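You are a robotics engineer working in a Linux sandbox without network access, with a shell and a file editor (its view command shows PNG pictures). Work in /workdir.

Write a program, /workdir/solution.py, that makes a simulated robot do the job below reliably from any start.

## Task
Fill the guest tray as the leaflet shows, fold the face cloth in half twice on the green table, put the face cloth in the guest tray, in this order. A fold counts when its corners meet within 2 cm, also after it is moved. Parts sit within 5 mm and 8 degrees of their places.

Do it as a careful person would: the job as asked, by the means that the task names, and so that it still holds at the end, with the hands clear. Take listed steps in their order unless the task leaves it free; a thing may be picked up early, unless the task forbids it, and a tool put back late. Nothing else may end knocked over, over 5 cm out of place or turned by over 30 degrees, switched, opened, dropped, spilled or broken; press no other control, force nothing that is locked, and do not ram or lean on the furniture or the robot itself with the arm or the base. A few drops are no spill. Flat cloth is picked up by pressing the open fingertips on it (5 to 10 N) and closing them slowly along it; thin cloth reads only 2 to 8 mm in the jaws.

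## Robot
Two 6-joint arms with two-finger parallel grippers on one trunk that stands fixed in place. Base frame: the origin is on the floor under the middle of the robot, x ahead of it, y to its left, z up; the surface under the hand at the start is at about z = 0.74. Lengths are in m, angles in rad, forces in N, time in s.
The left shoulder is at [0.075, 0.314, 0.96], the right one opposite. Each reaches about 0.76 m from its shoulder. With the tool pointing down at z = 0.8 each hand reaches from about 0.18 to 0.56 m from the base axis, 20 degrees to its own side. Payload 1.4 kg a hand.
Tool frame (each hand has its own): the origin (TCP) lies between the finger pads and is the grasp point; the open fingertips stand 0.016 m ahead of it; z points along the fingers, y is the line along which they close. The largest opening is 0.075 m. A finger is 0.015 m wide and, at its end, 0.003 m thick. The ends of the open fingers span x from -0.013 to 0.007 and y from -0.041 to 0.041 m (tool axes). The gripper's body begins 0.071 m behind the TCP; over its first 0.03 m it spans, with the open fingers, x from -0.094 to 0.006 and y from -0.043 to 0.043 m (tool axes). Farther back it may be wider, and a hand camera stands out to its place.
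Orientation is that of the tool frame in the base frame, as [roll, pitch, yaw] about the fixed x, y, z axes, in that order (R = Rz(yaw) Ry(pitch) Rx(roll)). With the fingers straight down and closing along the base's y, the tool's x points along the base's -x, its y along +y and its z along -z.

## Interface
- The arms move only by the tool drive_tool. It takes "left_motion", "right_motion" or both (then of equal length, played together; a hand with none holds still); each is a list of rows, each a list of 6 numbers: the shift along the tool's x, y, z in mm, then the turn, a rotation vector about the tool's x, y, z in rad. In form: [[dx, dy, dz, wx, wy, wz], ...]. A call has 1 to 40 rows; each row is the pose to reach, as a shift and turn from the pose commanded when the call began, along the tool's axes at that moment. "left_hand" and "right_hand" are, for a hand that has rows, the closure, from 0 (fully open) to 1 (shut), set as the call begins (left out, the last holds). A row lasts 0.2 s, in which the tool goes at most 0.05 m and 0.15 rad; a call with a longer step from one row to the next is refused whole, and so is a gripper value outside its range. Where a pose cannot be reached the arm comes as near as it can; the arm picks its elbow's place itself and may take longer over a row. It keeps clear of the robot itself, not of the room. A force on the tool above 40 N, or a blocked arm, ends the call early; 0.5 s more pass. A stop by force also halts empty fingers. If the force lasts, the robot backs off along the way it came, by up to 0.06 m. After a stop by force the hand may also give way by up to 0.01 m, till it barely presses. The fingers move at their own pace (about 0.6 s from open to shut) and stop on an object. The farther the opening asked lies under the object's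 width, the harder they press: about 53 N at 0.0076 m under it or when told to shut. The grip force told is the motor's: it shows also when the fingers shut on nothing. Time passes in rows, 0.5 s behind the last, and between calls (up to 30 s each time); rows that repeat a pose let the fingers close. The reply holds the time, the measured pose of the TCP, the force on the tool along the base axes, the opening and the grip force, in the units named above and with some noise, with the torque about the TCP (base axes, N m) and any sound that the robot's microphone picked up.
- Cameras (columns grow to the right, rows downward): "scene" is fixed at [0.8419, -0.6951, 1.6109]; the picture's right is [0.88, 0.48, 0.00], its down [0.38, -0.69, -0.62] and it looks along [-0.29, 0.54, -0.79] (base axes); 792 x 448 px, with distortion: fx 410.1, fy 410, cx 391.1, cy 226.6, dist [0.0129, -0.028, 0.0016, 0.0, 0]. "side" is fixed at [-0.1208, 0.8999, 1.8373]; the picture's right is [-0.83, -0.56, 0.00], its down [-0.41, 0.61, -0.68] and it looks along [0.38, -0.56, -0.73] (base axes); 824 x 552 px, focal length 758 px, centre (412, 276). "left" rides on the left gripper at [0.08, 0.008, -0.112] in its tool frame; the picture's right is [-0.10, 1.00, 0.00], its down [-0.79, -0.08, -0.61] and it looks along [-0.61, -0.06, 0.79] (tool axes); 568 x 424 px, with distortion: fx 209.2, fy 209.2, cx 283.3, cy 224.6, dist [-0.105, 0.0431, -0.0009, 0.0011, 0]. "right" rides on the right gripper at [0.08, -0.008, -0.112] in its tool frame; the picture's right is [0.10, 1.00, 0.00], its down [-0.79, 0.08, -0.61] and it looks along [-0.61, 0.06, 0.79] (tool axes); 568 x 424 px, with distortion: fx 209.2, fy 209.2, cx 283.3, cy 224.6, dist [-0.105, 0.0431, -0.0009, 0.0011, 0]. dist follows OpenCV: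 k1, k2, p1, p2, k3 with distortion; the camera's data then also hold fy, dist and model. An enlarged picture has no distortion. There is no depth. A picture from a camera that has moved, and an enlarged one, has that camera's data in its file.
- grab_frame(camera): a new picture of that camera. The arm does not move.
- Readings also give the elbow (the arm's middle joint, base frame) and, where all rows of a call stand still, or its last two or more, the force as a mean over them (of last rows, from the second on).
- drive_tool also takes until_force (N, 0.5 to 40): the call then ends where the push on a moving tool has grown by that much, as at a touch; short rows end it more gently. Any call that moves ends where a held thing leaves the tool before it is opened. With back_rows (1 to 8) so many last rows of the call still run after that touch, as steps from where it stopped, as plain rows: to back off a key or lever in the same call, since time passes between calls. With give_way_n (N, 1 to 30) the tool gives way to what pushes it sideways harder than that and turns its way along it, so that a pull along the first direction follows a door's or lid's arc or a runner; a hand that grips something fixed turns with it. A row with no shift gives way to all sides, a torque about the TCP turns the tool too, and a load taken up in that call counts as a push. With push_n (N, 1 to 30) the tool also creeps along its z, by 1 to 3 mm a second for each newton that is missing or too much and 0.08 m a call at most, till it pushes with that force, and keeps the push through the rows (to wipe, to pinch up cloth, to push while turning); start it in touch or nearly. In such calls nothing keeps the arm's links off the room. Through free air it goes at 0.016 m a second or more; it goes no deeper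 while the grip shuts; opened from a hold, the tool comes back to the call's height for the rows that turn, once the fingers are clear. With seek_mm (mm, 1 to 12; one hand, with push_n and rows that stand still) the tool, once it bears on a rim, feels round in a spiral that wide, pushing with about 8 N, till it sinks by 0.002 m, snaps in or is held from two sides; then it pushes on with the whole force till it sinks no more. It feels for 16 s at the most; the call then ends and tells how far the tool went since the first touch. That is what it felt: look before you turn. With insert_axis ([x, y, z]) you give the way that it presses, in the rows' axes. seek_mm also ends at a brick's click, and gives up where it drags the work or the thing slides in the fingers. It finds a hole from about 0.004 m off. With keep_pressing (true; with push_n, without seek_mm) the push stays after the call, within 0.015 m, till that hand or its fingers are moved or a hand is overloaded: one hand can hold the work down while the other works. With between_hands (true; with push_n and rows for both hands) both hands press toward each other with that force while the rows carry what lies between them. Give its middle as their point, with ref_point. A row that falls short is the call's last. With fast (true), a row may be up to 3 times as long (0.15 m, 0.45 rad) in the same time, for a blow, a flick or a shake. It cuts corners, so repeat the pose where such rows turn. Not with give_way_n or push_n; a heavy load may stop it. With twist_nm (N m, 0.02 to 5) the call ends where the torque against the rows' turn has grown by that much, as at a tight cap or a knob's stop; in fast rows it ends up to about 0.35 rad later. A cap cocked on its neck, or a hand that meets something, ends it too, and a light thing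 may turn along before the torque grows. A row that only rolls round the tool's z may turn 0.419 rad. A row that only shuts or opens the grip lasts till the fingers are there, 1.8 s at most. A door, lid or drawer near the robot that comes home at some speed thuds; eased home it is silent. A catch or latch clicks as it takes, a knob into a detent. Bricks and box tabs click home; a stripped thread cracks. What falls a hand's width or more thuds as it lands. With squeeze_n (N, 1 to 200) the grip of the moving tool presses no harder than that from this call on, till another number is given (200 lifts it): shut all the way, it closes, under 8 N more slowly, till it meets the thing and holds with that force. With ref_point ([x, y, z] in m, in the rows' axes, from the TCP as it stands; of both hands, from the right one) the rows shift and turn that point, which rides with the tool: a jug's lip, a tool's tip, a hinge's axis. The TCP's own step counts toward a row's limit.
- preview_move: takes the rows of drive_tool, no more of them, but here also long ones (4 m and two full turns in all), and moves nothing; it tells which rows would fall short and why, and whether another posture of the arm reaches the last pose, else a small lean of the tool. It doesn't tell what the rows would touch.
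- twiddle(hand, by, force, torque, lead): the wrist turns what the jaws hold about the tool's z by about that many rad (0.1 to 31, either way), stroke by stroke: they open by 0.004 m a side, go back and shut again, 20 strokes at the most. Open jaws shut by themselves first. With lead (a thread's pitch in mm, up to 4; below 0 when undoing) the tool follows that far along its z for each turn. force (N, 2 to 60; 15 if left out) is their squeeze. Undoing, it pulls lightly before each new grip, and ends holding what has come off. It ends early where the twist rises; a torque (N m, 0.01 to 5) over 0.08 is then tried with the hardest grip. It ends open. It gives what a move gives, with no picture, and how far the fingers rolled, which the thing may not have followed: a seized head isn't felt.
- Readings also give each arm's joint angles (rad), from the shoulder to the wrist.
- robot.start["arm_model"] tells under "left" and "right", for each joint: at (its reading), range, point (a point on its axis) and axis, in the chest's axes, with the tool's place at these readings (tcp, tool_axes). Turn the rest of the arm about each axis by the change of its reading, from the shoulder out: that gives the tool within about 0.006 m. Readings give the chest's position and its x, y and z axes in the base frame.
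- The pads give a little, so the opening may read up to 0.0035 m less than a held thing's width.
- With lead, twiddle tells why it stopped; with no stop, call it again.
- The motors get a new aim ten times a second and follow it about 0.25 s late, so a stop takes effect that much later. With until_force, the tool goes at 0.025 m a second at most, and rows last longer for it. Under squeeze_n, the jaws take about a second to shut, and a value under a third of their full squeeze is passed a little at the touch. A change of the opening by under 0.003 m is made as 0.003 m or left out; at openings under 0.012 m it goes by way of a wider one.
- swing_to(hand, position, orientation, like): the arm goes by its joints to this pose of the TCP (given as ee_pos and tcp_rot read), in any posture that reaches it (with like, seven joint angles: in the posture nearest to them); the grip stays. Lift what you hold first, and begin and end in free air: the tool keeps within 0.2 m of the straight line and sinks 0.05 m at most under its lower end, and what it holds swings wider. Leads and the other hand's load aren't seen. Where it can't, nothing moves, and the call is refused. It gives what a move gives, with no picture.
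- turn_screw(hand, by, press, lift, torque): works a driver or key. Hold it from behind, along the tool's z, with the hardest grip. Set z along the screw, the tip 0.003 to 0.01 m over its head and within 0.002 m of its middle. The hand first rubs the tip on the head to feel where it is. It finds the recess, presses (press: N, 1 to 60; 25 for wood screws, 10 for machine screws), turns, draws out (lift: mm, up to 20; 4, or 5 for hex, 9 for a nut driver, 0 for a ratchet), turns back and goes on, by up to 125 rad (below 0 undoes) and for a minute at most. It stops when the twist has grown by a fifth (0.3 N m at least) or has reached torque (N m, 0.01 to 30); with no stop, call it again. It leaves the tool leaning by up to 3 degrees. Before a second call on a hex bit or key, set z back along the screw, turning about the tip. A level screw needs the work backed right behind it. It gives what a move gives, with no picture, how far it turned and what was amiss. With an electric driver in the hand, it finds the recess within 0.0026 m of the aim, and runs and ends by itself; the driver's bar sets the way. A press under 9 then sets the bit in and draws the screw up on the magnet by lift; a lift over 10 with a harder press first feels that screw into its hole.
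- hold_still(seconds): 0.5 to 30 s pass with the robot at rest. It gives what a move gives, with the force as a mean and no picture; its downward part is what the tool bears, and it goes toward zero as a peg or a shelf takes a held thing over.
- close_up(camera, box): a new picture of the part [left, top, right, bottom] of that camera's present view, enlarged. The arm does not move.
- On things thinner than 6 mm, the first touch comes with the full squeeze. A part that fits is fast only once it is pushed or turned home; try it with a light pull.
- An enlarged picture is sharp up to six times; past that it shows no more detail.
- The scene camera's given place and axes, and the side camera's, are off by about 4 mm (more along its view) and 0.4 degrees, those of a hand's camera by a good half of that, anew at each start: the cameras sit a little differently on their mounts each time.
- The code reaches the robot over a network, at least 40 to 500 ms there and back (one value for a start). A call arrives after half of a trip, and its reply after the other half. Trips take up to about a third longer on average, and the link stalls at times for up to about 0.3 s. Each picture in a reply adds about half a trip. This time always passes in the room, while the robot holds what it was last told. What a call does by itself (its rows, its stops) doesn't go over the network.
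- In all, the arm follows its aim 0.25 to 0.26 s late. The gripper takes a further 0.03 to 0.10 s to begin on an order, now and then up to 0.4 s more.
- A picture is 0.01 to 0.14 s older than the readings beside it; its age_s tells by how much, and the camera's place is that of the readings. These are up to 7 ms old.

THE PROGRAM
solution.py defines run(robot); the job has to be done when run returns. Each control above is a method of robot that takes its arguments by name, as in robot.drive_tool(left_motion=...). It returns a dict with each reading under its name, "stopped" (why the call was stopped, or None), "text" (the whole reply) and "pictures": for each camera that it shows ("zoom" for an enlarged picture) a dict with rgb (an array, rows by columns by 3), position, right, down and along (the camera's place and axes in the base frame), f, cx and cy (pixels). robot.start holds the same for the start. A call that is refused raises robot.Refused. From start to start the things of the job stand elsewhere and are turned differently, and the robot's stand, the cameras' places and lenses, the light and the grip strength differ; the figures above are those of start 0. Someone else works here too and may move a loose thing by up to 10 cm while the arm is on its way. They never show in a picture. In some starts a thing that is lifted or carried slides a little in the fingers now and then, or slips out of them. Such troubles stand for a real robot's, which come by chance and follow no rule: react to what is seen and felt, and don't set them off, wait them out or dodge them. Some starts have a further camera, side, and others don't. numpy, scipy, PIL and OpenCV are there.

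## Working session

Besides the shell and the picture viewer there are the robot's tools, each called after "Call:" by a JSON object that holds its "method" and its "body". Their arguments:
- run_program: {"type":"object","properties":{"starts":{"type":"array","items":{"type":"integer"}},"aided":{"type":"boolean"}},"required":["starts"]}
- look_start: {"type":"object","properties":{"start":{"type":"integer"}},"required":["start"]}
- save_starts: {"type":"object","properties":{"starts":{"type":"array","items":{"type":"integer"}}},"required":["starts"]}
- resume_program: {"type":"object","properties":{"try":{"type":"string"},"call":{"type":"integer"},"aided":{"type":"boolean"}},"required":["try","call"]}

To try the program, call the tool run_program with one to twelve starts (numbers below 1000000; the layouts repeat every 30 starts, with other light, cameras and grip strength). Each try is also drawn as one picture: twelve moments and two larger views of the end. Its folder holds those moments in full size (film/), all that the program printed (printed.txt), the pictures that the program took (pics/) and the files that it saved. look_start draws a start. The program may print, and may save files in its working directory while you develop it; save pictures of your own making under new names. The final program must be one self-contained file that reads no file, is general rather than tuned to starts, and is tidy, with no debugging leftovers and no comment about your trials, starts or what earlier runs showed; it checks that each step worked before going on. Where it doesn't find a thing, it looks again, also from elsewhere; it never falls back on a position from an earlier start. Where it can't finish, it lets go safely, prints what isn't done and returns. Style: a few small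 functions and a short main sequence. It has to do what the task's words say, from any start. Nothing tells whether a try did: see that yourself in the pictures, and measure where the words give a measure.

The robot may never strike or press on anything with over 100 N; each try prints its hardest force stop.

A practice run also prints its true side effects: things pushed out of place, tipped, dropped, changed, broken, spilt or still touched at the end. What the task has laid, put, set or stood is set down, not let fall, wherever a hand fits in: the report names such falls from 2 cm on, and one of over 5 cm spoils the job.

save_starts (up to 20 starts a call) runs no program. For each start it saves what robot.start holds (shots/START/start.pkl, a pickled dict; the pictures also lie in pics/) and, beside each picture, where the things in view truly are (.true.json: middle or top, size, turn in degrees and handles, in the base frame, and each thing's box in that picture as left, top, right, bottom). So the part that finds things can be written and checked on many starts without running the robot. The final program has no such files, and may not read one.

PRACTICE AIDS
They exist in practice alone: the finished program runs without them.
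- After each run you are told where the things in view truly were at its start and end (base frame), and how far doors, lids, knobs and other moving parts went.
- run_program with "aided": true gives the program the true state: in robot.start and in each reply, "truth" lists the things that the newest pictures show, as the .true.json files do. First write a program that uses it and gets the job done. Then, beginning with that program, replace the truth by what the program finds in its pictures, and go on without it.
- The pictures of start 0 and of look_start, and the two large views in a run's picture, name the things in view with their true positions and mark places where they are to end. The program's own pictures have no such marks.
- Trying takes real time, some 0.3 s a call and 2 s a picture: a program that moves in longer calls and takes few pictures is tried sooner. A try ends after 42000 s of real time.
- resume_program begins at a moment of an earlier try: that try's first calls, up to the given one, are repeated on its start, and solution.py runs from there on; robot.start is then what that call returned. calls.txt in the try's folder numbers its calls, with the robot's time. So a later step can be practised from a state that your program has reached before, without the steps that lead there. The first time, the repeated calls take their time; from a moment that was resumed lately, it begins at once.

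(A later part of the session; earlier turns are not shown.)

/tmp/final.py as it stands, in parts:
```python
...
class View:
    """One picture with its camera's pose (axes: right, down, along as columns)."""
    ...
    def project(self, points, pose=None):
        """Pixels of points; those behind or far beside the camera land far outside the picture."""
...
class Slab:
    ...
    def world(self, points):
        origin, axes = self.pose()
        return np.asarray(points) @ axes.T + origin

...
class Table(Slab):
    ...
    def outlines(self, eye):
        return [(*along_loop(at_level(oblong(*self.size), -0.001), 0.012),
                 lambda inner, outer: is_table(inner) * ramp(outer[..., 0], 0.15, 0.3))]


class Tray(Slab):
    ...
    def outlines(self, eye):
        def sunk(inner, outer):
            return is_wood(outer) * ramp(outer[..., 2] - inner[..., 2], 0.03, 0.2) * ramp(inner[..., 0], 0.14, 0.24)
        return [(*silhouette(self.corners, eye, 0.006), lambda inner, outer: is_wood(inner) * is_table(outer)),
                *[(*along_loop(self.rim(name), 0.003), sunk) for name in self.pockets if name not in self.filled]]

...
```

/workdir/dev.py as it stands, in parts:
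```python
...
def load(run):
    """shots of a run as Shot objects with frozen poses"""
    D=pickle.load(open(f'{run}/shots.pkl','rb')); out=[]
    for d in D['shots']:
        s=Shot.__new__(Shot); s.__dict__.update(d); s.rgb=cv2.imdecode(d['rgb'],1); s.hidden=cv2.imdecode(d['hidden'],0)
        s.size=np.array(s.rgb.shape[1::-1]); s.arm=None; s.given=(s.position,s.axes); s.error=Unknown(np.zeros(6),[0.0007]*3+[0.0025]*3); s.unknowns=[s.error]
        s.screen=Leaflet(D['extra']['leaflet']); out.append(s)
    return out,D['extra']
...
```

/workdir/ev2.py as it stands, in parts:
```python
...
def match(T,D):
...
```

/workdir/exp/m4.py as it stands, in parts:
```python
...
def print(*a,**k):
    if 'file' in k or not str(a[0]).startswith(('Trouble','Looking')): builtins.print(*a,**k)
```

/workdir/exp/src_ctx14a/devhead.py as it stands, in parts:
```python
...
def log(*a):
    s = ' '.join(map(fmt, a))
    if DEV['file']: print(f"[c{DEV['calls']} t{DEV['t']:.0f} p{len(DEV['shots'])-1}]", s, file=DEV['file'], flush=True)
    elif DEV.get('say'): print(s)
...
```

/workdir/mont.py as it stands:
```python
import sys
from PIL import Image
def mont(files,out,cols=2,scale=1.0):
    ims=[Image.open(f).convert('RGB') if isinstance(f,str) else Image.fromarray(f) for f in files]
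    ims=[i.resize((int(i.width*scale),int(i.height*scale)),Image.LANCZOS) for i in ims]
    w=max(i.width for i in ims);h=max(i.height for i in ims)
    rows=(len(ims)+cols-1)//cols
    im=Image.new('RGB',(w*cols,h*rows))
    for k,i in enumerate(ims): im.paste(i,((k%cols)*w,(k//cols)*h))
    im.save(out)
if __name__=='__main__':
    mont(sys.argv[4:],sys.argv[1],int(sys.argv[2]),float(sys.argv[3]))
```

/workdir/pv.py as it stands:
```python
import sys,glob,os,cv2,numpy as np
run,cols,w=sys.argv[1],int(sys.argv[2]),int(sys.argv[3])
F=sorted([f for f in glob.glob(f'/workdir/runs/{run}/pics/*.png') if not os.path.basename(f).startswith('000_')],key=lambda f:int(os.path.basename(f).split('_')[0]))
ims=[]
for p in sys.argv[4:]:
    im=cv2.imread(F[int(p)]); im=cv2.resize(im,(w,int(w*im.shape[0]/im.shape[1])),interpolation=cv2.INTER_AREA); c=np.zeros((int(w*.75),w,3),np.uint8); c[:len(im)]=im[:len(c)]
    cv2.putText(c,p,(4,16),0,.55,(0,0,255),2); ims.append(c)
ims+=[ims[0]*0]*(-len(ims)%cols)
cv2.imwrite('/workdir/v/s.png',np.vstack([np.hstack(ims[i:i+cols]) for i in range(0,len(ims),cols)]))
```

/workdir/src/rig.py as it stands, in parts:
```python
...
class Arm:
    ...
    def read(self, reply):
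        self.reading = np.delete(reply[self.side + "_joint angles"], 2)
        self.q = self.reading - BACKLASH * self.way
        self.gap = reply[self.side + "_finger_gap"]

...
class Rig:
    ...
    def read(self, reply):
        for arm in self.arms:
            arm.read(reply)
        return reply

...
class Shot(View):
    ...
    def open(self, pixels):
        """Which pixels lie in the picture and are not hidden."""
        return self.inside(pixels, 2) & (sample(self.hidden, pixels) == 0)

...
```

```bash
cd /workdir && cat > sp.py <<'E'
import re,sys,glob
for d in sorted(glob.glob('runs/'+sys.argv[1])):
    out=[]
    for l in open(d+'/log.txt'):
        m=re.match(r'\[c(\d+) t\d+ p(\d+)\] (\w+) ?(.*)',l)
        if not m: continue
        k,r=m[3],m[4]
        if k=='open': out.append(f"{float(r.split()[0])*100:.0f}"+(f'@{m[2]}' if len(sys.argv)>2 else ''))
        if k=='shut': out.append('('+','.join(re.findall(r'\[([\d.]+), [\d.]+, \[',r))+')')
        if k=='TROUBLE': out.append('!')
        if k=='FLAT': out.append('FLAT\n')
    print(d,' '.join(out))
E
python3 sp.py 075_start201 p; python3 sp.py 075_start132; grep -h shut runs/075_start201/log.txt | sed -n 1,8p | cut -c1-170
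```

```text
runs/075_start201 20@49 (9.0) 46@52 (4.2,3.9) 89@55 (11.2,3.6) 90@58 (5.9,3.6) 77@61 (3.4,3.4) 91@64 FLAT
 (3.4,2.8) ! 22@101 (9.5) 25@104 (0.0) ! 25@107 (10.6) 28@110 (10.6) 30@113 (9.2) 31@116 (7.3) 40@119 (9.0,4.5) 53@122 (2.5,2.5) 90@125 (2.5,2.5) 88@128 (4.2,3.1) 89@131 (10.1,8.7) 77@134 (5.0) 29@137 (10.6,7.8) ! 33@140 (14.8) 42@143 (3.4) 43@146 (3.4,0.0) ! ! 44@149 (13.4) 34@152 (9.8,11.2) ! 36@155 (15.7) 32@158 (3.4) 31@161 (13.4,11.5) 45@164 (5.3,4.5) 84@167 (8.1,9.2) 90@170 (4.8,3.1) 90@173 (13.4,13.2) 77@176 (2.5,2.5) 90@179 (7.6) 44@182 (12.9,14.0) 56@185 (7.6,4.2) 91@188 FLAT
 (6.7,4.2) ! 21@225 (3.6) 41@228 (11.5,12.0) 46@231 (4.2,2.2) 35@234 (15.4) 48@237 (8.4,4.2) 68@240 (9.5,8.7) 91@243 90@246 90@249 89@252 (5.0,3.1) 88@255 (9.0,8.7) 89@258 (5.9,3.4) 91@261 (8.1) 46@264 (3.1,4.5) 87@267 (8.7,9.2) 88@270 (7.0,7.0) ! 76@273 (12.6) 46@276 (3.9,1.7) 88@279 (3.1,3.9) 88@282 (4.5,2.2) 89@285 (3.9,4.8) 78@288 (11.8) 27@291 (3.4,6.2) 44@294 (12.6,12.3) 46@297 (10.1,6.4) 76@300 (2.5,5.0) 91@303 FLAT
 (8.1,10.1) !
runs/075_start132 21 (11.7) ! 21 (13.7) 53 (6.8,5.8) 65 (4.9,4.1) 94 FLAT
 (6.5,6.1) ! (15.8) 20 (6.3) 40 (12.8) 46 (9.5,9.4) 87 (2.2,3.6) 94 FLAT
 (5.4,3.8) ! (13.7) 20 (0.0) ! 20 (8.6) 40 (9.0,4.1) 46 (9.2) 31 (8.8,9.5) 45 (9.5,4.5) 94 FLAT
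 (2.5,4.5)
[c199 t435 p49] shut [[9.0, 19.2, [-2.4152, 5.368, -1.8016]]]
[c217 t483 p52] shut [[4.2, 24.9, [-0.2644, -2.4423, 2.0183]], [3.9, 52.5, [5.1355, 3.1665, 1.9359]]]
[c236 t541 p55] shut [[11.2, 0.2, [-3.8349, 2.1623, 1.3685]], [3.6, 25.3, [-1.9781, -0.2657, 1.8716]]]
[c256 t601 p58] shut [[5.9, 7.8, [-2.3761, 6.0647, 0.9605]], [3.6, 44.4, [-6.1162, 3.0763, -0.7251]]]
[c276 t662 p61] shut [[3.4, 53.3, [0.2424, 1.1646, 2.4372]], [3.4, 53.6, [2.2129, -1.1343, 1.4776]]]
[c297 t719 p66] shut [[3.4, 27.3, [-3.3398, 1.0968, 1.8211]], [2.8, 27.3, [-0.8486, 0.673, 1.344]]]
[c410 t932 p101] shut [[9.5, 19.6, [1.1366, 1.8167, 2.8821]]]
[c426 t972 p104] shut [[0.0, 41.6, [1.0445, -0.868, 0.3277]]]
```

```bash
cd /workdir && grep -B1 "\] open 0.\(8[5-9]\|9\)" runs/075_start201/log.txt | grep -v "^--" | paste - - | sed -E 's/\[c[0-9]+ t[0-9]+ (p[0-9]+)\] seen/\1/; s/\[c[0-9]+ t[0-9]+ p[0-9]+\] open//; s/0\.([0-9]{3})[0-9]?/\1/g; s/, /,/g' | cut -c1-170; sed -n '/^def sits_low/,/^def back_off/p' src/stow.py | head -40;  sed -n 268,298p src/stow.py
```

```text
p55 [[[306,-43,4],[594,-21,3],[584,262,3],[293,256,3]],0.99]	 893 [294,267,299,280] [005,007,000,014]
p58 [[[283,-22,3],[572,-22,3],[574,274,3],[284,263,3]],1.0]	 902 [296,280,292,274] [007,006,002,010]
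p64 [[[589,-25,3],[589,265,3],[293,269,3],[302,-28,10]],1.0]	 906 [294,275,293,281] [006,004,004,003]
p125 [[[585,263,5],[599,-18,14],[307,-42,5],[289,256,3]],1.0]	 899 [292,272,298,281] [003,003,004,011]
p128 [[[579,-47,5],[288,-24,3],[305,254,13],[597,250,3]],0.97]	 876 [297,279,285,263] [003,004,005,005]
p131 [[[309,-23,7],[288,254,3],[580,287,6],[603,-9,3]],0.99]	 885 [295,280,289,265] [003,004,005,003]
p170 [[[587,262,4],[586,-25,3],[298,-40,7],[294,256,7]],0.99]	 902 [291,273,304,279] [005,006,004,014]
p173 [[[564,290,3],[573,-5,3],[287,-21,7],[274,269,6]],1.0]	 903 [299,279,290,274] [008,007,003,005]
p179 [[[284,258,3],[580,255,5],[588,-21,9],[318,-15,3]],0.99]	 898 [294,274,295,282] [023,006,006,007]
p188 [[[574,275,3],[282,262,3],[288,-23,3],[577,-21,14]],0.99]	 907 [301,279,289,276] [007,003,002,005]
p243 [[[581,264,3],[590,-22,15],[300,-41,6],[285,257,3]],1.0]	 910 [296,275,297,281] [003,003,004,012]
p246 [[[581,264,3],[590,-22,15],[299,-40,6],[289,256,3]],1.0]	 902 [296,276,295,279] [004,003,005,014]
p249 [[[581,264,3],[590,-22,15],[299,-39,6],[292,254,3]],0.99]	 895 [295,277,293,277] [003,003,005,014]
p252 [[[581,264,3],[590,-22,15],[299,-39,6],[294,252,3]],0.99]	 893 [296,278,293,275] [003,003,006,016]
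p255 [[[321,-37,4],[615,-25,3],[613,253,7],[319,262,4]],0.99]	 881 [297,264,292,281] [009,001,006,001]
p258 [[[302,255,12],[291,-31,3],[578,-48,3],[596,250,4]],1.0]	 894 [297,279,287,272] [006,004,003,006]
p261 [[[279,240,8],[306,-54,3],[594,-29,3],[574,258,12]],1.0]	 908 [292,274,299,282] [006,007,005,013]
p267 [[[334,302,3],[611,260,13],[580,-11,16],[292,8,3]],0.97]	 866 [296,261,281,282] [010,005,005,001]
p270 [[[584,270,3],[575,-22,16],[291,-22,7],[290,256,3]],0.98]	 882 [294,281,285,268] [003,006,004,004]
p279 [[[319,-39,5],[601,-12,3],[595,263,3],[303,256,12]],0.97]	 883 [294,261,299,282] [009,008,005,013]
p282 [[[584,-22,9],[593,260,3],[306,279,3],[290,-19,3]],0.99]	 882 [295,267,293,280] [005,003,000,015]
p285 [[[302,-19,12],[592,-14,3],[584,283,3],[290,261,6]],0.98]	 888 [299,279,287,267] [006,008,004,003]
p303 [[[303,280,4],[299,-19,3],[592,-21,3],[597,265,9]],1.0]	 909 [296,277,290,281] [007,007,007,003]
            return unhand(scene, arm, 0.005)
    raise Trouble(f"the {part.name} does not go into its place")


def stands_in_seat(scene, part, shots):
    """Whether shots from several sides show a part upright and as low as it gets only in its seat."""
    (seat, depth), fits = scene.seat(part), []
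    for lean in (0.35, 0.03):
        part.put(seat, np.eye(3), (0.005, 0.005, 0.003, lean, lean, 1e-4), depth)
        fit_part(part, shots, 0.004)
        share = refine(shots, [part], [part.place] + [shot.error for shot in shots], (6, 3, 2))
        fits.append((share, np.linalg.norm(part.place.value / [0.014, 0.014, 0.006, 0.13, 0.13, 1]) < 1))
    log("seated", len(shots), part.name, share, part.place.value * 1000, "true offset", dev_offset(scene, part), fits)
    return any(sits and share > max(0.44, max(fits)[0] - 0.1) for share, sits in fits)


def is_seated(scene, arm, part):
    """Look whether a part sits level in its seat; if it does not seem to, look again from several sides."""
    middle = part.middle()
    shot = close_look(scene, arm, *(middle + at_level(ring(0.03, 6), 0.0)))
    scene.follow_tray([shot])
    seat, depth = scene.seat(part)
    share = measure(part, shot, (seat, np.eye(3)), 0.002, depth)
    log("seated", 1, part.name, share, part.place.value * 1000, "true offset", dev_offset(scene, part))
    if share > 0.5 and np.all(np.linalg.norm(part.place.value.reshape(2, 3), axis=1) < [0.005, 0.11]) and not DEV.get("doubt"):
        return True
    with contextlib.suppress(Trouble):
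        return stands_in_seat(scene, part, list(shots_around(scene, middle, unit(arm.base[:2] - middle[:2]), 0.07)))
    return False
```

```bash
cd /workdir && python3 - <<'E'
import cv2,numpy as np,glob,os
F=sorted([f for f in glob.glob('runs/075_start201/pics/*.png') if not os.path.basename(f).startswith('000_')],key=lambda f:int(os.path.basename(f).split('_')[0]))
ims=[]
for p in (55,58,125,128,131,170,173,179,243,252,258,261,279,282,285):
    im=cv2.imread(F[p-3]); im=cv2.resize(im[170:370,300:640],(320,188),interpolation=cv2.INTER_AREA); cv2.putText(im,str(p),(4,16),0,.55,(0,0,255),2); ims.append(im)
cv2.imwrite('v/s.png',np.vstack([np.hstack(ims[i:i+5]) for i in range(0,15,5)]))
E
```

```text
(no output)
```

View /workdir/v/s.png

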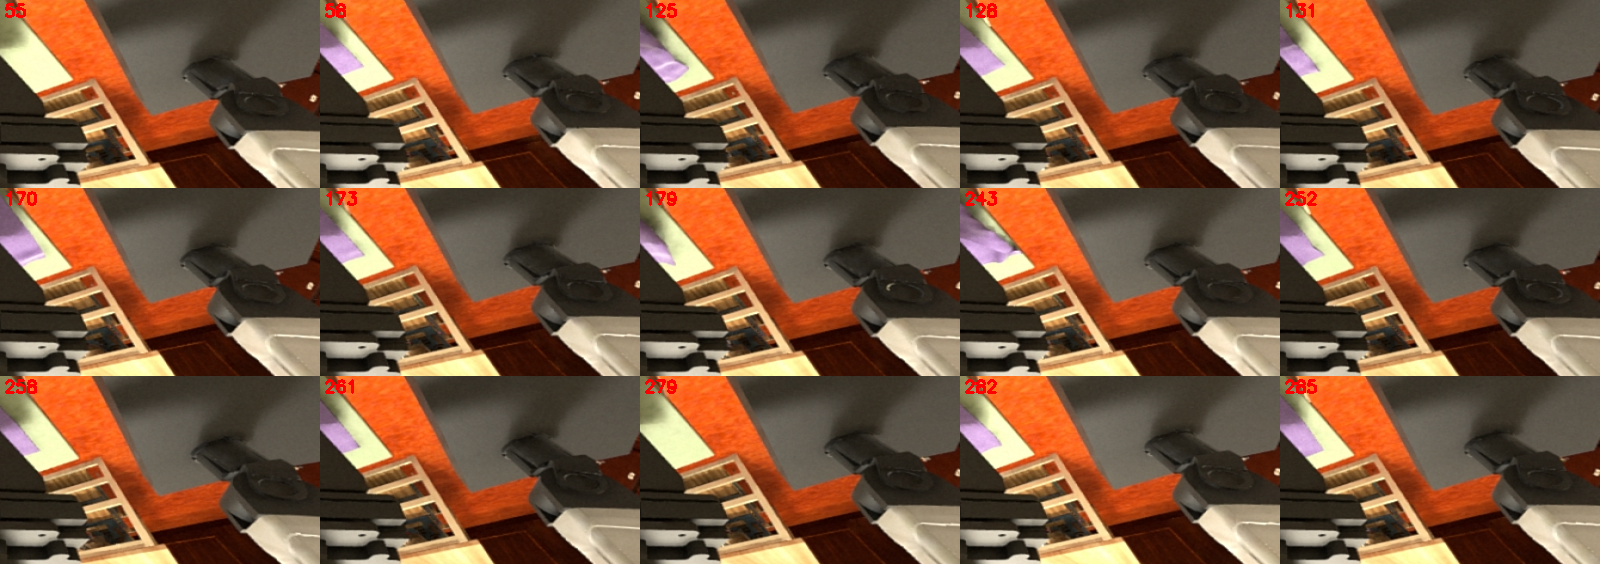

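```bash
cd /workdir && grep -A4 "FLAT" runs/075_start201/log.txt | grep "corner" | cut -c1-190; python3 - <<'E'
import glob,re,numpy as np
num=lambda s:[float(x) for x in re.findall(r'-?\d+\.?\d*(?:e-?\d+)?',s)]
R=[]
for f in sorted(glob.glob('runs/06[8-9]_*/log.txt')+glob.glob('runs/07[0-5]_*/log.txt')):
    L=open(f).read().split('\n'); D=[]; S=[]
    for a,b in zip(L,L[1:]):
        if '] open ' in b and '] seen ' in a:
            t=num(a.split('seen')[1]); m=num(b.split('open')[1])
            if len(t)==13 and t[12]>.975:
                c=np.reshape(t[:12],(4,3))[:,:2]; c=c[np.argsort(np.arctan2(*(c-c.mean(0)).T[::-1]))]; c=np.roll(c,-c.sum(1).argmin(),0)
                D.append(np.array(m[1:5])*1000-np.linalg.norm(np.roll(c,-1,0)-c,axis=1)); S.append(np.array(m[5:9])*1000)
    if D: R.append((np.median(D,0).min(),f[5:-8],len(D),np.median(D,0).round(),np.median(S,0).round()))
R.sort(key=lambda r:r[0]); print(len(R))
for r in R[:12]+R[len(R)//2:len(R)//2+2]+R[-2:]: print(*r[1:])
E
python3 pv.py 075_start201 3 520 56 57 58; grep -m3 -i "calib\|offsets\|survey" runs/075_start201/log.txt | cut -c1-400
```

```text
[c292 t711 p65] corner [0.2966, 0.2586] [0.2858, 0.2777] 1.0 [[[589, -25, 3], [589, 265, 3], [293, 269, 3], [302, -28, 10]], 1.0]
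[c293 t711 p66] corner [0.2934, -0.0226] [0.2924, -0.0196] 0.9774 [[[589, -25, 3], [589, 265, 3], [293, 269, 3], [302, -28, 10]], 1.0]
[c936 t2371 p189] corner [0.2865, 0.2561] [0.2739, 0.2744] 0.8703 [[[574, 275, 3], [282, 262, 3], [288, -23, 3], [577, -21, 14]], 0.99]
[c937 t2371 p190] corner [0.2799, -0.0198] [0.28, -0.0168] 0.978 [[[574, 275, 3], [282, 262, 3], [288, -23, 3], [577, -21, 14]], 0.99]
[c1549 t4006 p304] corner [0.3079, 0.2691] [0.2981, 0.2888] 0.9988 [[[303, 280, 4], [299, -19, 3], [592, -21, 3], [597, 265, 9]], 1.0]
[c1550 t4006 p305] corner [0.2896, -0.0122] [0.2918, -0.0093] 0.9757 [[[303, 280, 4], [299, -19, 3], [592, -21, 3], [597, 265, 9]], 1.0]
48
075_start201 20 [  5. -13.   1. -16.] [6. 4. 5. 9.]
073_start96 1 [-6.  4.  1.  2.] [6. 1. 7. 6.]
070_start62 1 [ 6.  9. -5. -2.] [6. 7. 9. 8.]
073_start110 1 [-5.  5.  1.  0.] [4. 5. 7. 4.]
068_start50 8 [-4.  0.  1.  5.] [4. 5. 5. 8.]
070_start63 2 [ 3. -1. -4. -1.] [6. 7. 3. 3.]
072_start80 1 [ 3. -4.  8.  1.] [ 5.  7.  5. 10.]
073_start66 3 [ 2. -3.  1.  7.] [6. 5. 4. 8.]
069_start50 3 [-2. -1.  3. -1.] [4. 6. 5. 7.]
072_start82 2 [ 2. -2. -0.  3.] [5. 5. 4. 4.]
069_start9 1 [ 4.  3. -2. -0.] [3. 6. 3. 5.]
072_start71 1 [-2.  1.  5.  1.] [5. 3. 8. 8.]
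072_start85 12 [ 6. -1.  1. -1.] [6. 8. 6. 5.]
073_start93 1 [-0. -1.  5.  8.] [10.  6.  1.  6.]
068_start58 15 [2. 3. 2. 3.] [4. 7. 7. 6.]
072_start77 8 [2. 5. 5. 2.] [6. 5. 5. 6.]
[c61 t90 p19] calibration 0.8016
```

View /workdir/v/s.png

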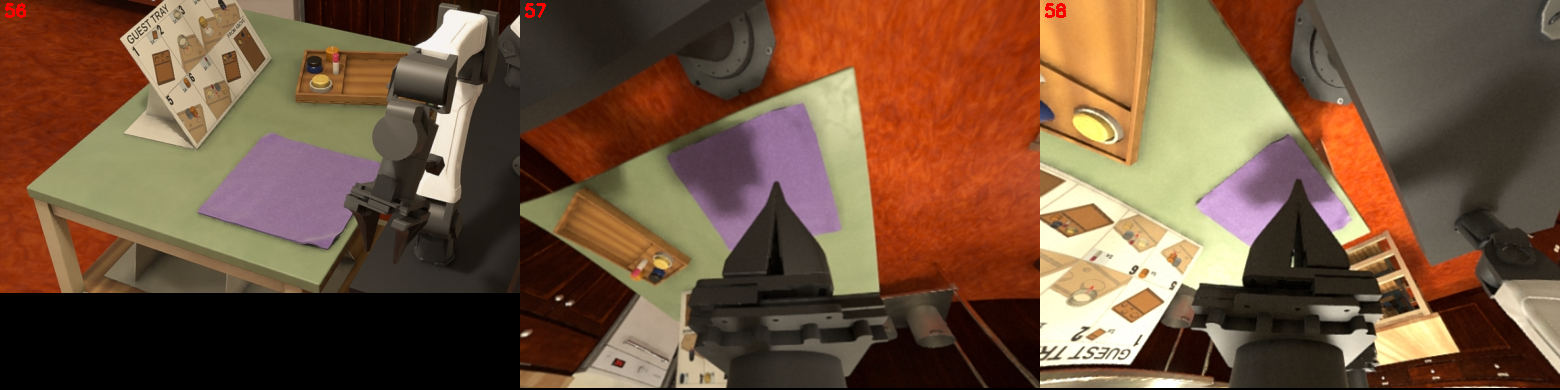

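```bash
cd /workdir && grep -n "def packed" -A8 src/devhead.py | cut -c1-260; grep -n "^def \|^class " dev.py | cut -c1-120; grep -n "def lookout" -A6 src/survey.py; sed -n 1,8p src/survey.py; sed -n 32,67p src/survey.py; grep -n "class Table" -A14 src/things.py; ls runs/075_start201
```

```text
14:def packed(s):
15-    return s if isinstance(s, dict) else dict(rgb=cv2.imencode('.jpg', s.rgb, [cv2.IMWRITE_JPEG_QUALITY, 97, cv2.IMWRITE_JPEG_SAMPLING_FACTOR, cv2.IMWRITE_JPEG_SAMPLING_FACTOR_444])[1] if str(getattr(s, 'note', ''))[:1] != 'C' else cv2.imencode('.png', s.rg
16-              hidden=cv2.imencode('.png', s.hidden)[1], cam=s.arm.side if s.arm else 'scene', q=s.q, truth=s.truth, call=s.call, note=getattr(s, 'note', None),
17-              hands=getattr(s, 'hands', None))
18-def dev_mem():
19-    import resource
20-    return resource.getrusage(resource.RUSAGE_SELF).ru_maxrss // 1024
21-class Spy:
22-    def __init__(s, robot):
7:def joints(o,side): return np.delete(np.array(o[side+'_joint angles']),2)
8:def truth(s):
18:class FakeRobot:
24:def load(run):
32:def ready(s):
34:def dots(im,shot,P,col,r=0):
37:def overlay(shot,bodies,hid=True):
46:def show(p,u,Z=300):
53:def sheet(ims,name='v/s.png',cols=6):
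57:def true_scene(s):
68:class Kin:
81:def kscene(f):
88:def reshot(sc,run,p,side=None,gap=.04):
100:def ktrue(s):
11:def lookout(arm, bearing, distance, height, heading, lean, roll):
12-    inward = -SIDES[arm.side]
13-    position = at_level(arm.base + distance * turn(2, inward * bearing)[:, 0], height)
14-    return inverse(arm.side, position, hand_axes(inward * (bearing + heading), lean, inward * roll))
15-
16-
17-def parking_posture(rig, arm):


# ---------------------------------------------------- survey and calibration

# Inward bearing, distance and height of the TCP; inward heading, lean and inward roll of the tool.
LOOKOUTS = [(0.35, 0.24, 1.02, 0, 0.1, 0), (0.1, 0.33, 0.97, 0, 0, 1.2), (0.0, 0.4, 0.92, 0, 0.1, 0.2),
            (0.3, 0.3, 0.92, 1.3, 0.35, -1.0), (0.5, 0.26, 0.9, 0, -0.35, 0), (0.9, 0.36, 0.97, 0, 0.05, -1.3),
            (0.9, 0.47, 0.92, -1.0, 0.35, 0.6), (0.5, 0.42, 1.05, 0, 0.55, 0), (0.7, 0.6, 0.89, 0, 0.65, 0)]

def tour(rig):
    """A shot from the scene camera and one from each of the hands' lookouts."""
    rig.swing({arm: arm.parked for arm in rig.arms})
    shots = [rig.look()]
    for arm in rig.arms:
        for place in LOOKOUTS:
            rig.swing({arm: lookout(arm, *place)})
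            rig.rest()
            shots.append(rig.look(arm))
        rig.swing({arm: arm.parked})
    return shots


def survey(rig):
    """Find the table, the leaflet and the tray, and calibrate the arms on them."""
    for arm in rig.arms:
        arm.parked = parking_posture(rig, arm)
        arm.parked_bulk = arm.bulk(arm.parked)
    shots = tour(rig)
    table = find_table(shots)
    for arm in rig.arms:
        refine([shot for shot in shots if shot.arm is arm], [table], [arm.offsets, arm.stand], (48, 32, 16))
    calibrate(shots, [table], (12, 6))
    leaflet = rig.screen = find_leaflet([shot for shot in shots if shot.arm and shot.position[2] > 1.07], table)
    for shot in shots:
        shot.screen = leaflet
        shot.hide(leaflet.corners(), 0.005)
    tray = find_tray(shots)
    close = rig.look(None, tray.world(1.15 * Tray.corners))
    close.hide(leaflet.corners(), 0.005)
    share = calibrate(shots + [close], [table, tray], (12, 6, 3, 3))
    log("calibration", share)
    if share < 0.6:
        raise Trouble("the table and the tray are not found")
    return table, tray, leaflet, shots
32:class Table(Slab):
33-    size = np.array([0.7, 0.9])
34-
35-    def outlines(self, eye):
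36-        return [(*along_loop(at_level(oblong(*self.size), -0.001), 0.012),
37-                 lambda inner, outer: is_table(inner) * ramp(outer[..., 0], 0.15, 0.3))]
38-
39-
40-class Tray(Slab):
41-    size, height, deck, floor, bay = np.array([0.216, 0.32]), 0.026, 0.018, 0.006, (0.0, -0.052)
42-    pockets = {"dish": (-0.06, 0.1, 0.029), "pot": (0.02, 0.124, 0.021),
43-               "candle": (0.074, 0.082, 0.0185), "balm": (0.008, 0.068, 0.009)}
44-    corners = np.concatenate([at_level(oblong(*size), 0.0), at_level(oblong(*size), height - 0.0004)])
45-
46-    def __init__(self, place, filled=()):
calls.txt
film
film.png
log.txt
pics
printed.txt
shots.pkl
solution.py
```

```bash
cd /workdir && sed -n 24,36p dev.py | cut -c1-250; sed -n 88,99p dev.py >/dev/null; cat > c1.py <<'E'
exec(open('/workdir/dev.py').read())
run=sys.argv[1]
D=pickle.load(open(f'/workdir/runs/{run}/shots.pkl','rb')); print(D['extra'])
print([(s['cam'],s['call'],str(s['note'])[:5]) for s in D['shots'] if s['cam']=='scene'][:8])
s=[s for s in D['shots'] if s['cam']=='scene' and str(s['note'])[:5]=='FOLD1'][0]
v=View(dict(rgb=cv2.imdecode(s['rgb'],1),position=s['position'],right=s['axes'][:,0],down=s['axes'][:,1],along=s['axes'][:,2],f=s['focal'][0],cx=s['centre'][0]+.5,cy=s['centre'][1]+.5))
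im=cv2.resize(v.rgb[:,:,::-1],None,fx=2,fy=2,interpolation=cv2.INTER_CUBIC)
T=Table(D['extra']['table']); R=Tray(D['extra']['tray'])
C=[t for t in s['truth'] if 'cloth' in t['name']][0]; C=np.array([C[k] for k in C if 'corner' in k][0])
for P,col in((T.world(T.outlines(0)[0][0]),(255,0,0)),(R.world(R.corners),(255,0,0)),(C,(0,255,255))):
    for p in v.project(P): cv2.circle(im,tuple((2*p+.5).round().astype(int)),2,col,-1)
print(v.position)
cv2.imwrite('v/s.png',im)
E
python3 c1.py 075_start201
```

```text
def load(run):
    """shots of a run as Shot objects with frozen poses"""
    D=pickle.load(open(f'{run}/shots.pkl','rb')); out=[]
    for d in D['shots']:
        s=Shot.__new__(Shot); s.__dict__.update(d); s.rgb=cv2.imdecode(d['rgb'],1); s.hidden=cv2.imdecode(d['hidden'],0)
        s.size=np.array(s.rgb.shape[1::-1]); s.arm=None; s.given=(s.position,s.axes); s.error=Unknown(np.zeros(6),[0.0007]*3+[0.0025]*3); s.unknowns=[s.error]
        s.screen=Leaflet(D['extra']['leaflet']); out.append(s)
    return out,D['extra']
def ready(s):
    s.smooth=cv2.GaussianBlur(s.rgb.astype(np.float32),(0,0),0.8); return s
def dots(im,shot,P,col,r=0):
    for u in shot.project(P).reshape(-1,2):
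        if shot.inside(u): cv2.circle(im,(int(round(u[0])),int(round(u[1]))),r,col,-1)
{'table': array([ 0.6051, -0.0923, -0.0026]), 'tray': array([ 0.4565, -0.3223,  5.0606]), 'leaflet': array([ 0.8115, -0.1059,  0.0692])}
[('scene', 308, 'FOLD1'), ('scene', 366, 'held'), ('scene', 371, 'FOLD2'), ('scene', 955, 'FOLD1'), ('scene', 1014, 'held'), ('scene', 1019, 'FOLD2')]
[-0.2052  1.2583  1.8541]
```

View /workdir/v/s.png

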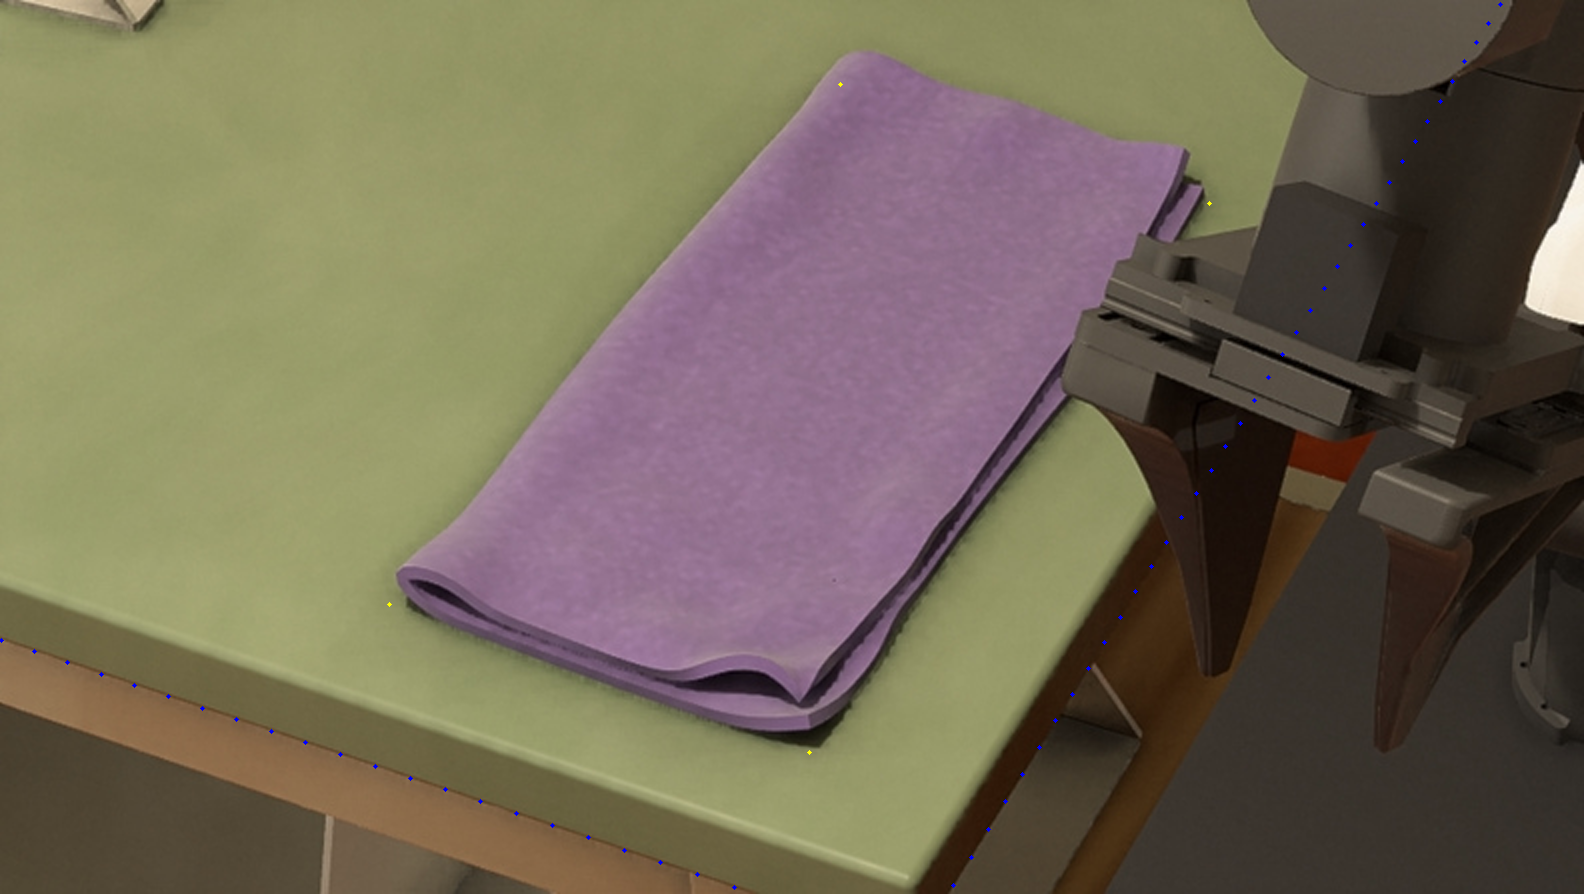

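Call:
{"method": "save_starts", "body": {"starts": [201,140,141,142,143,144,145,146,147,148,149,150,151,152,153,154,155,156,157,158]}}

```text
shots/201: start.pkl, pics/000_scene.true.json, pics/000_right.true.json, pics/000_left.true.json, pics/000_side.true.json
shots/140: start.pkl, pics/000_scene.true.json, pics/000_right.true.json, pics/000_left.true.json, pics/000_side.true.json
shots/141: start.pkl, pics/000_scene.true.json, pics/000_right.true.json, pics/000_left.true.json, pics/000_side.true.json
shots/142: start.pkl, pics/000_scene.true.json, pics/000_right.true.json, pics/000_left.true.json, pics/000_side.true.json
shots/143: start.pkl, pics/000_scene.true.json, pics/000_right.true.json, pics/000_left.true.json, pics/000_side.true.json
shots/144: start.pkl, pics/000_scene.true.json, pics/000_right.true.json, pics/000_left.true.json, pics/000_side.true.json
shots/145: start.pkl, pics/000_scene.true.json, pics/000_right.true.json, pics/000_left.true.json, pics/000_side.true.json
shots/146: start.pkl, pics/000_scene.true.json, pics/000_right.true.json, pics/000_left.true.json, pics/000_side.true.json
shots/147: start.pkl, pics/000_scene.true.json, pics/000_right.true.json, pics/000_left.true.json, pics/000_side.true.json
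shots/148: start.pkl, pics/000_scene.true.json, pics/000_right.true.json, pics/000_left.true.json, pics/000_side.true.json
shots/149: start.pkl, pics/000_scene.true.json, pics/000_right.true.json, pics/000_left.true.json, pics/000_side.true.json
shots/150: start.pkl, pics/000_scene.true.json, pics/000_right.true.json, pics/000_left.true.json, pics/000_side.true.json
shots/151: start.pkl, pics/000_scene.true.json, pics/000_right.true.json, pics/000_left.true.json, pics/000_side.true.json
shots/152: start.pkl, pics/000_scene.true.json, pics/000_right.true.json, pics/000_left.true.json, pics/000_side.true.json
shots/153: start.pkl, pics/000_scene.true.json, pics/000_right.true.json, pics/000_left.true.json, pics/000_side.true.json
shots/154: start.pkl, pics/000_scene.true.json, pics/000_right.true.json, pics/000_left.true.json, pics/000_side.true.json
shots/155: start.pkl, pics/000_scene.true.json, pics/000_right.true.json, pics/000_left.true.json, pics/000_side.true.json
shots/156: start.pkl, pics/000_scene.true.json, pics/000_right.true.json, pics/000_left.true.json, pics/000_side.true.json
shots/157: start.pkl, pics/000_scene.true.json, pics/000_right.true.json, pics/000_left.true.json, pics/000_side.true.json
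shots/158: start.pkl, pics/000_scene.true.json, pics/000_right.true.json, pics/000_left.true.json, pics/000_side.true.json
```

```bash
cd /workdir; ls shots | wc -l; ls shots/201/pics; python3 -c "
import json;d=json.load(open('shots/201/pics/000_scene.true.json'));print(d.keys());[print(t) for t in d['things'][:3]]; print([t for t in d['things'] if 'table' in t['name']])"; sed -n 8,23p dev.py | cut -c1-250; sed -n 57,67p dev.py | cut -c1-250; grep -n "^def refine" -A14 src/fit.py; grep -n "^def find_oblong" -A42 src/things.py
```

```text
80
000_left.json
000_left.png
000_left.true.json
000_right.json
000_right.png
000_right.true.json
000_scene.json
000_scene.png
000_scene.true.json
000_side.json
000_side.png
000_side.true.json
dict_keys(['time_s', 'things'])
{'name': 'guest tray', 'centre': [0.461, -0.327, 0.753], 'size': [0.216, 0.32, 0.026], 'yaw': -70.0, 'tilt': 0, 'foot_top_z': [0.74, 0.766], 'box': [354, 175, 428, 217]}
{'name': 'round soap dish', 'centre': [0.605, 0.008, 0.751], 'size': [0.056, 0.056, 0.022], 'yaw': 168.0, 'tilt': 0, 'foot_top_z': [0.74, 0.762], 'box': [309, 231, 328, 247]}
{'name': 'round honey soap', 'centre': [0.348, 0.121, 0.754], 'size': [0.043, 0.043, 0.028], 'yaw': 117.0, 'tilt': 0, 'foot_top_z': [0.74, 0.768], 'box': [371, 274, 386, 289]}
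[{'name': 'green table', 'top': [0.61, -0.1, 0.74], 'size': [0.88, 0.68], 'yaw': -90.0}]
def truth(s):
    T={}
    for k in (s%30,s%30+30):
      for f in glob.glob(f'/workdir/shots/{k}/pics/*.true.json'):
        for t in json.load(open(f))['things']:
            n=t['name'].split()[-1]
            if 'cheese' in t['name']: continue
            if n=='tray' and 'top' in t: n='bay'
            T[{'tube':'balm'}.get(n,n)]=dict(t,c=np.array(t.get('centre',t.get('top'))))
    return T
class FakeRobot:
    class Refused(Exception): pass
    def __init__(s,k): s.start=pickle.load(open(f'/workdir/shots/{k}/start.pkl','rb'))
    def swing_to(s,**k): return s.start
    def grab_frame(s,camera): return s.start
    def close_up(s,camera,box): return dict(pictures=dict(zoom=s.start['pictures'][camera]))
def true_scene(s):
    rig=Rig(FakeRobot(s)); T=truth(s)
    for a in rig.arms: a.parked=a.goal=a.q=parking_posture(rig,a); a.parked_bulk=a.bulk(a.parked)
    T.setdefault('leaflet',dict(c=T['table']['c']+[.23,-.1,0],yaw=-90))
    yaw=lambda n:np.radians(T[n]['yaw'])
    sc=Scene(rig,Table([*T['table']['c'][:2],0]),Tray([*T['tray']['c'][:2],yaw('tray')]),Leaflet([*T['leaflet']['c'][:2],(yaw('leaflet')+np.pi/4)%(np.pi/2)-np.pi/4])); rig.screen=sc.leaflet
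    for p in sc.parts: p.put(at_level(T[p.name]['c'],TABLE_Z),np.eye(3))
    h=sc.heap=Heap.__new__(Heap); C=np.array(T['cloth']['corners']+T['cloth']['own_corners'])[:,:2].astype(np.float32); H=cv2.convexHull(C)
    h.cells=np.array([[*g[:2],z] for g in sc.spots(.01) for d in [cv2.pointPolygonTest(H,tuple(g[:2]),True)+.015] if d>0 for z in np.arange(.744,min(T['cloth']['top_z'],.76+d),.01)]); h.tree=cKDTree(h.cells)
    return sc

139:def refine(shots, bodies, free, reaches):
140-    """Fit the free unknowns to the bodies' outlines; gives the share of the visible outline that is found."""
141-    for reach in reaches:
142-        matches = [Match(shot, body, reach) for shot in shots for body in bodies]
143-        for _ in range(3 if free else 0):
144-            adjust(matches, list(dict.fromkeys(free)), reach / 6)
145-        for shot in shots:
146-            shot.position, shot.axes = shot.pose()
147-    return sum(np.sum(np.abs(match()) < 1.5) for match in matches) / max(sum(m.expected for m in matches), 12)
84:def find_oblong(shots, evidence, size, z, turns):
85-    """The place of an oblong that has the evidence inside it and not around it."""
86-    step = 0.005
87-    grid = np.stack(np.meshgrid(np.arange(0, 1.2, step), np.arange(-0.75, 0.75, step), indexing="ij"), -1)
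88-    votes, count = np.zeros((2, *grid.shape[:2]), np.float32)
89-    for shot in shots:
90-        pixels = shot.project(at_level(grid, z))
91-        votes += (evidence(shot.colours(pixels)) - 0.4) * shot.open(pixels)
92-        count += shot.open(pixels)
93-    span = np.arange(-int(0.6 * np.hypot(*size) / step), int(0.6 * np.hypot(*size) / step) + 1) * step
94-    best = []
95-    for angle in turns:
96-        local = np.stack(np.meshgrid(span, span, indexing="ij"), -1) @ turn(2, angle)[:2, :2]
97-        out = box_distance(local, -size / 2, size / 2)
98-        pattern = (-np.sign(out) * (np.abs(out + 0.01) < 0.035)).astype(np.float32)
99-        score = cv2.filter2D(votes / np.maximum(count, 1), -1, pattern, borderType=cv2.BORDER_CONSTANT)
100-        best.append((score.max(), *grid.reshape(-1, 2)[score.argmax()], angle))
101-    return max(best)[1:]
102-
103-
104-def find_table(shots):
105-    """The table's place, from the first of the shots alone or else from all."""
106-    for some in (shots[:1], shots):
107-        table = Table(find_oblong(some, is_table, Table.size, TABLE_Z, np.radians(np.arange(-20, 21, 4))))
108-        if refine(shots[:1], [table], [table.place], (12, 6, 3)) > 0.15:
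109-            break
110-    return table
111-
112-
113-def find_leaflet(shots, table):
114-    """The place where the sheet covers the table and has table or floor around it."""
115-    places = block((-0.05, -0.3, -0.07), (0.3, 0.3, 0.07), 0.01) * [1, 1, 3] + table.place.value
116-    middle = Leaflet.sheet.mean(0)
117-    score = 0
118-    for shot in shots:
119-        c = shot.colours()
120-        ground = np.maximum(is_table(c * [1.3, 1.3, 1]), ramp(c[..., 0], 0.5, 0.7)).astype(np.float32)
121-        for grow, sign in ((0.94, -1), (1.06, 1)):
122-            x, y, z = (middle + grow * (along_loop(Leaflet.sheet, 0.03)[0] - middle)).T
123-            cos, sin = np.cos(places[:, 2:]), np.sin(places[:, 2:])
124-            pixels = shot.project(np.stack([places[:, :1] + cos * x - sin * y, places[:, 1:2] + sin * x + cos * y,
125-                                            TABLE_Z + z + 0 * cos], -1))
126-            score = score + sign * np.sum((sample(ground, pixels) - 0.5) * shot.open(pixels), 1)
```

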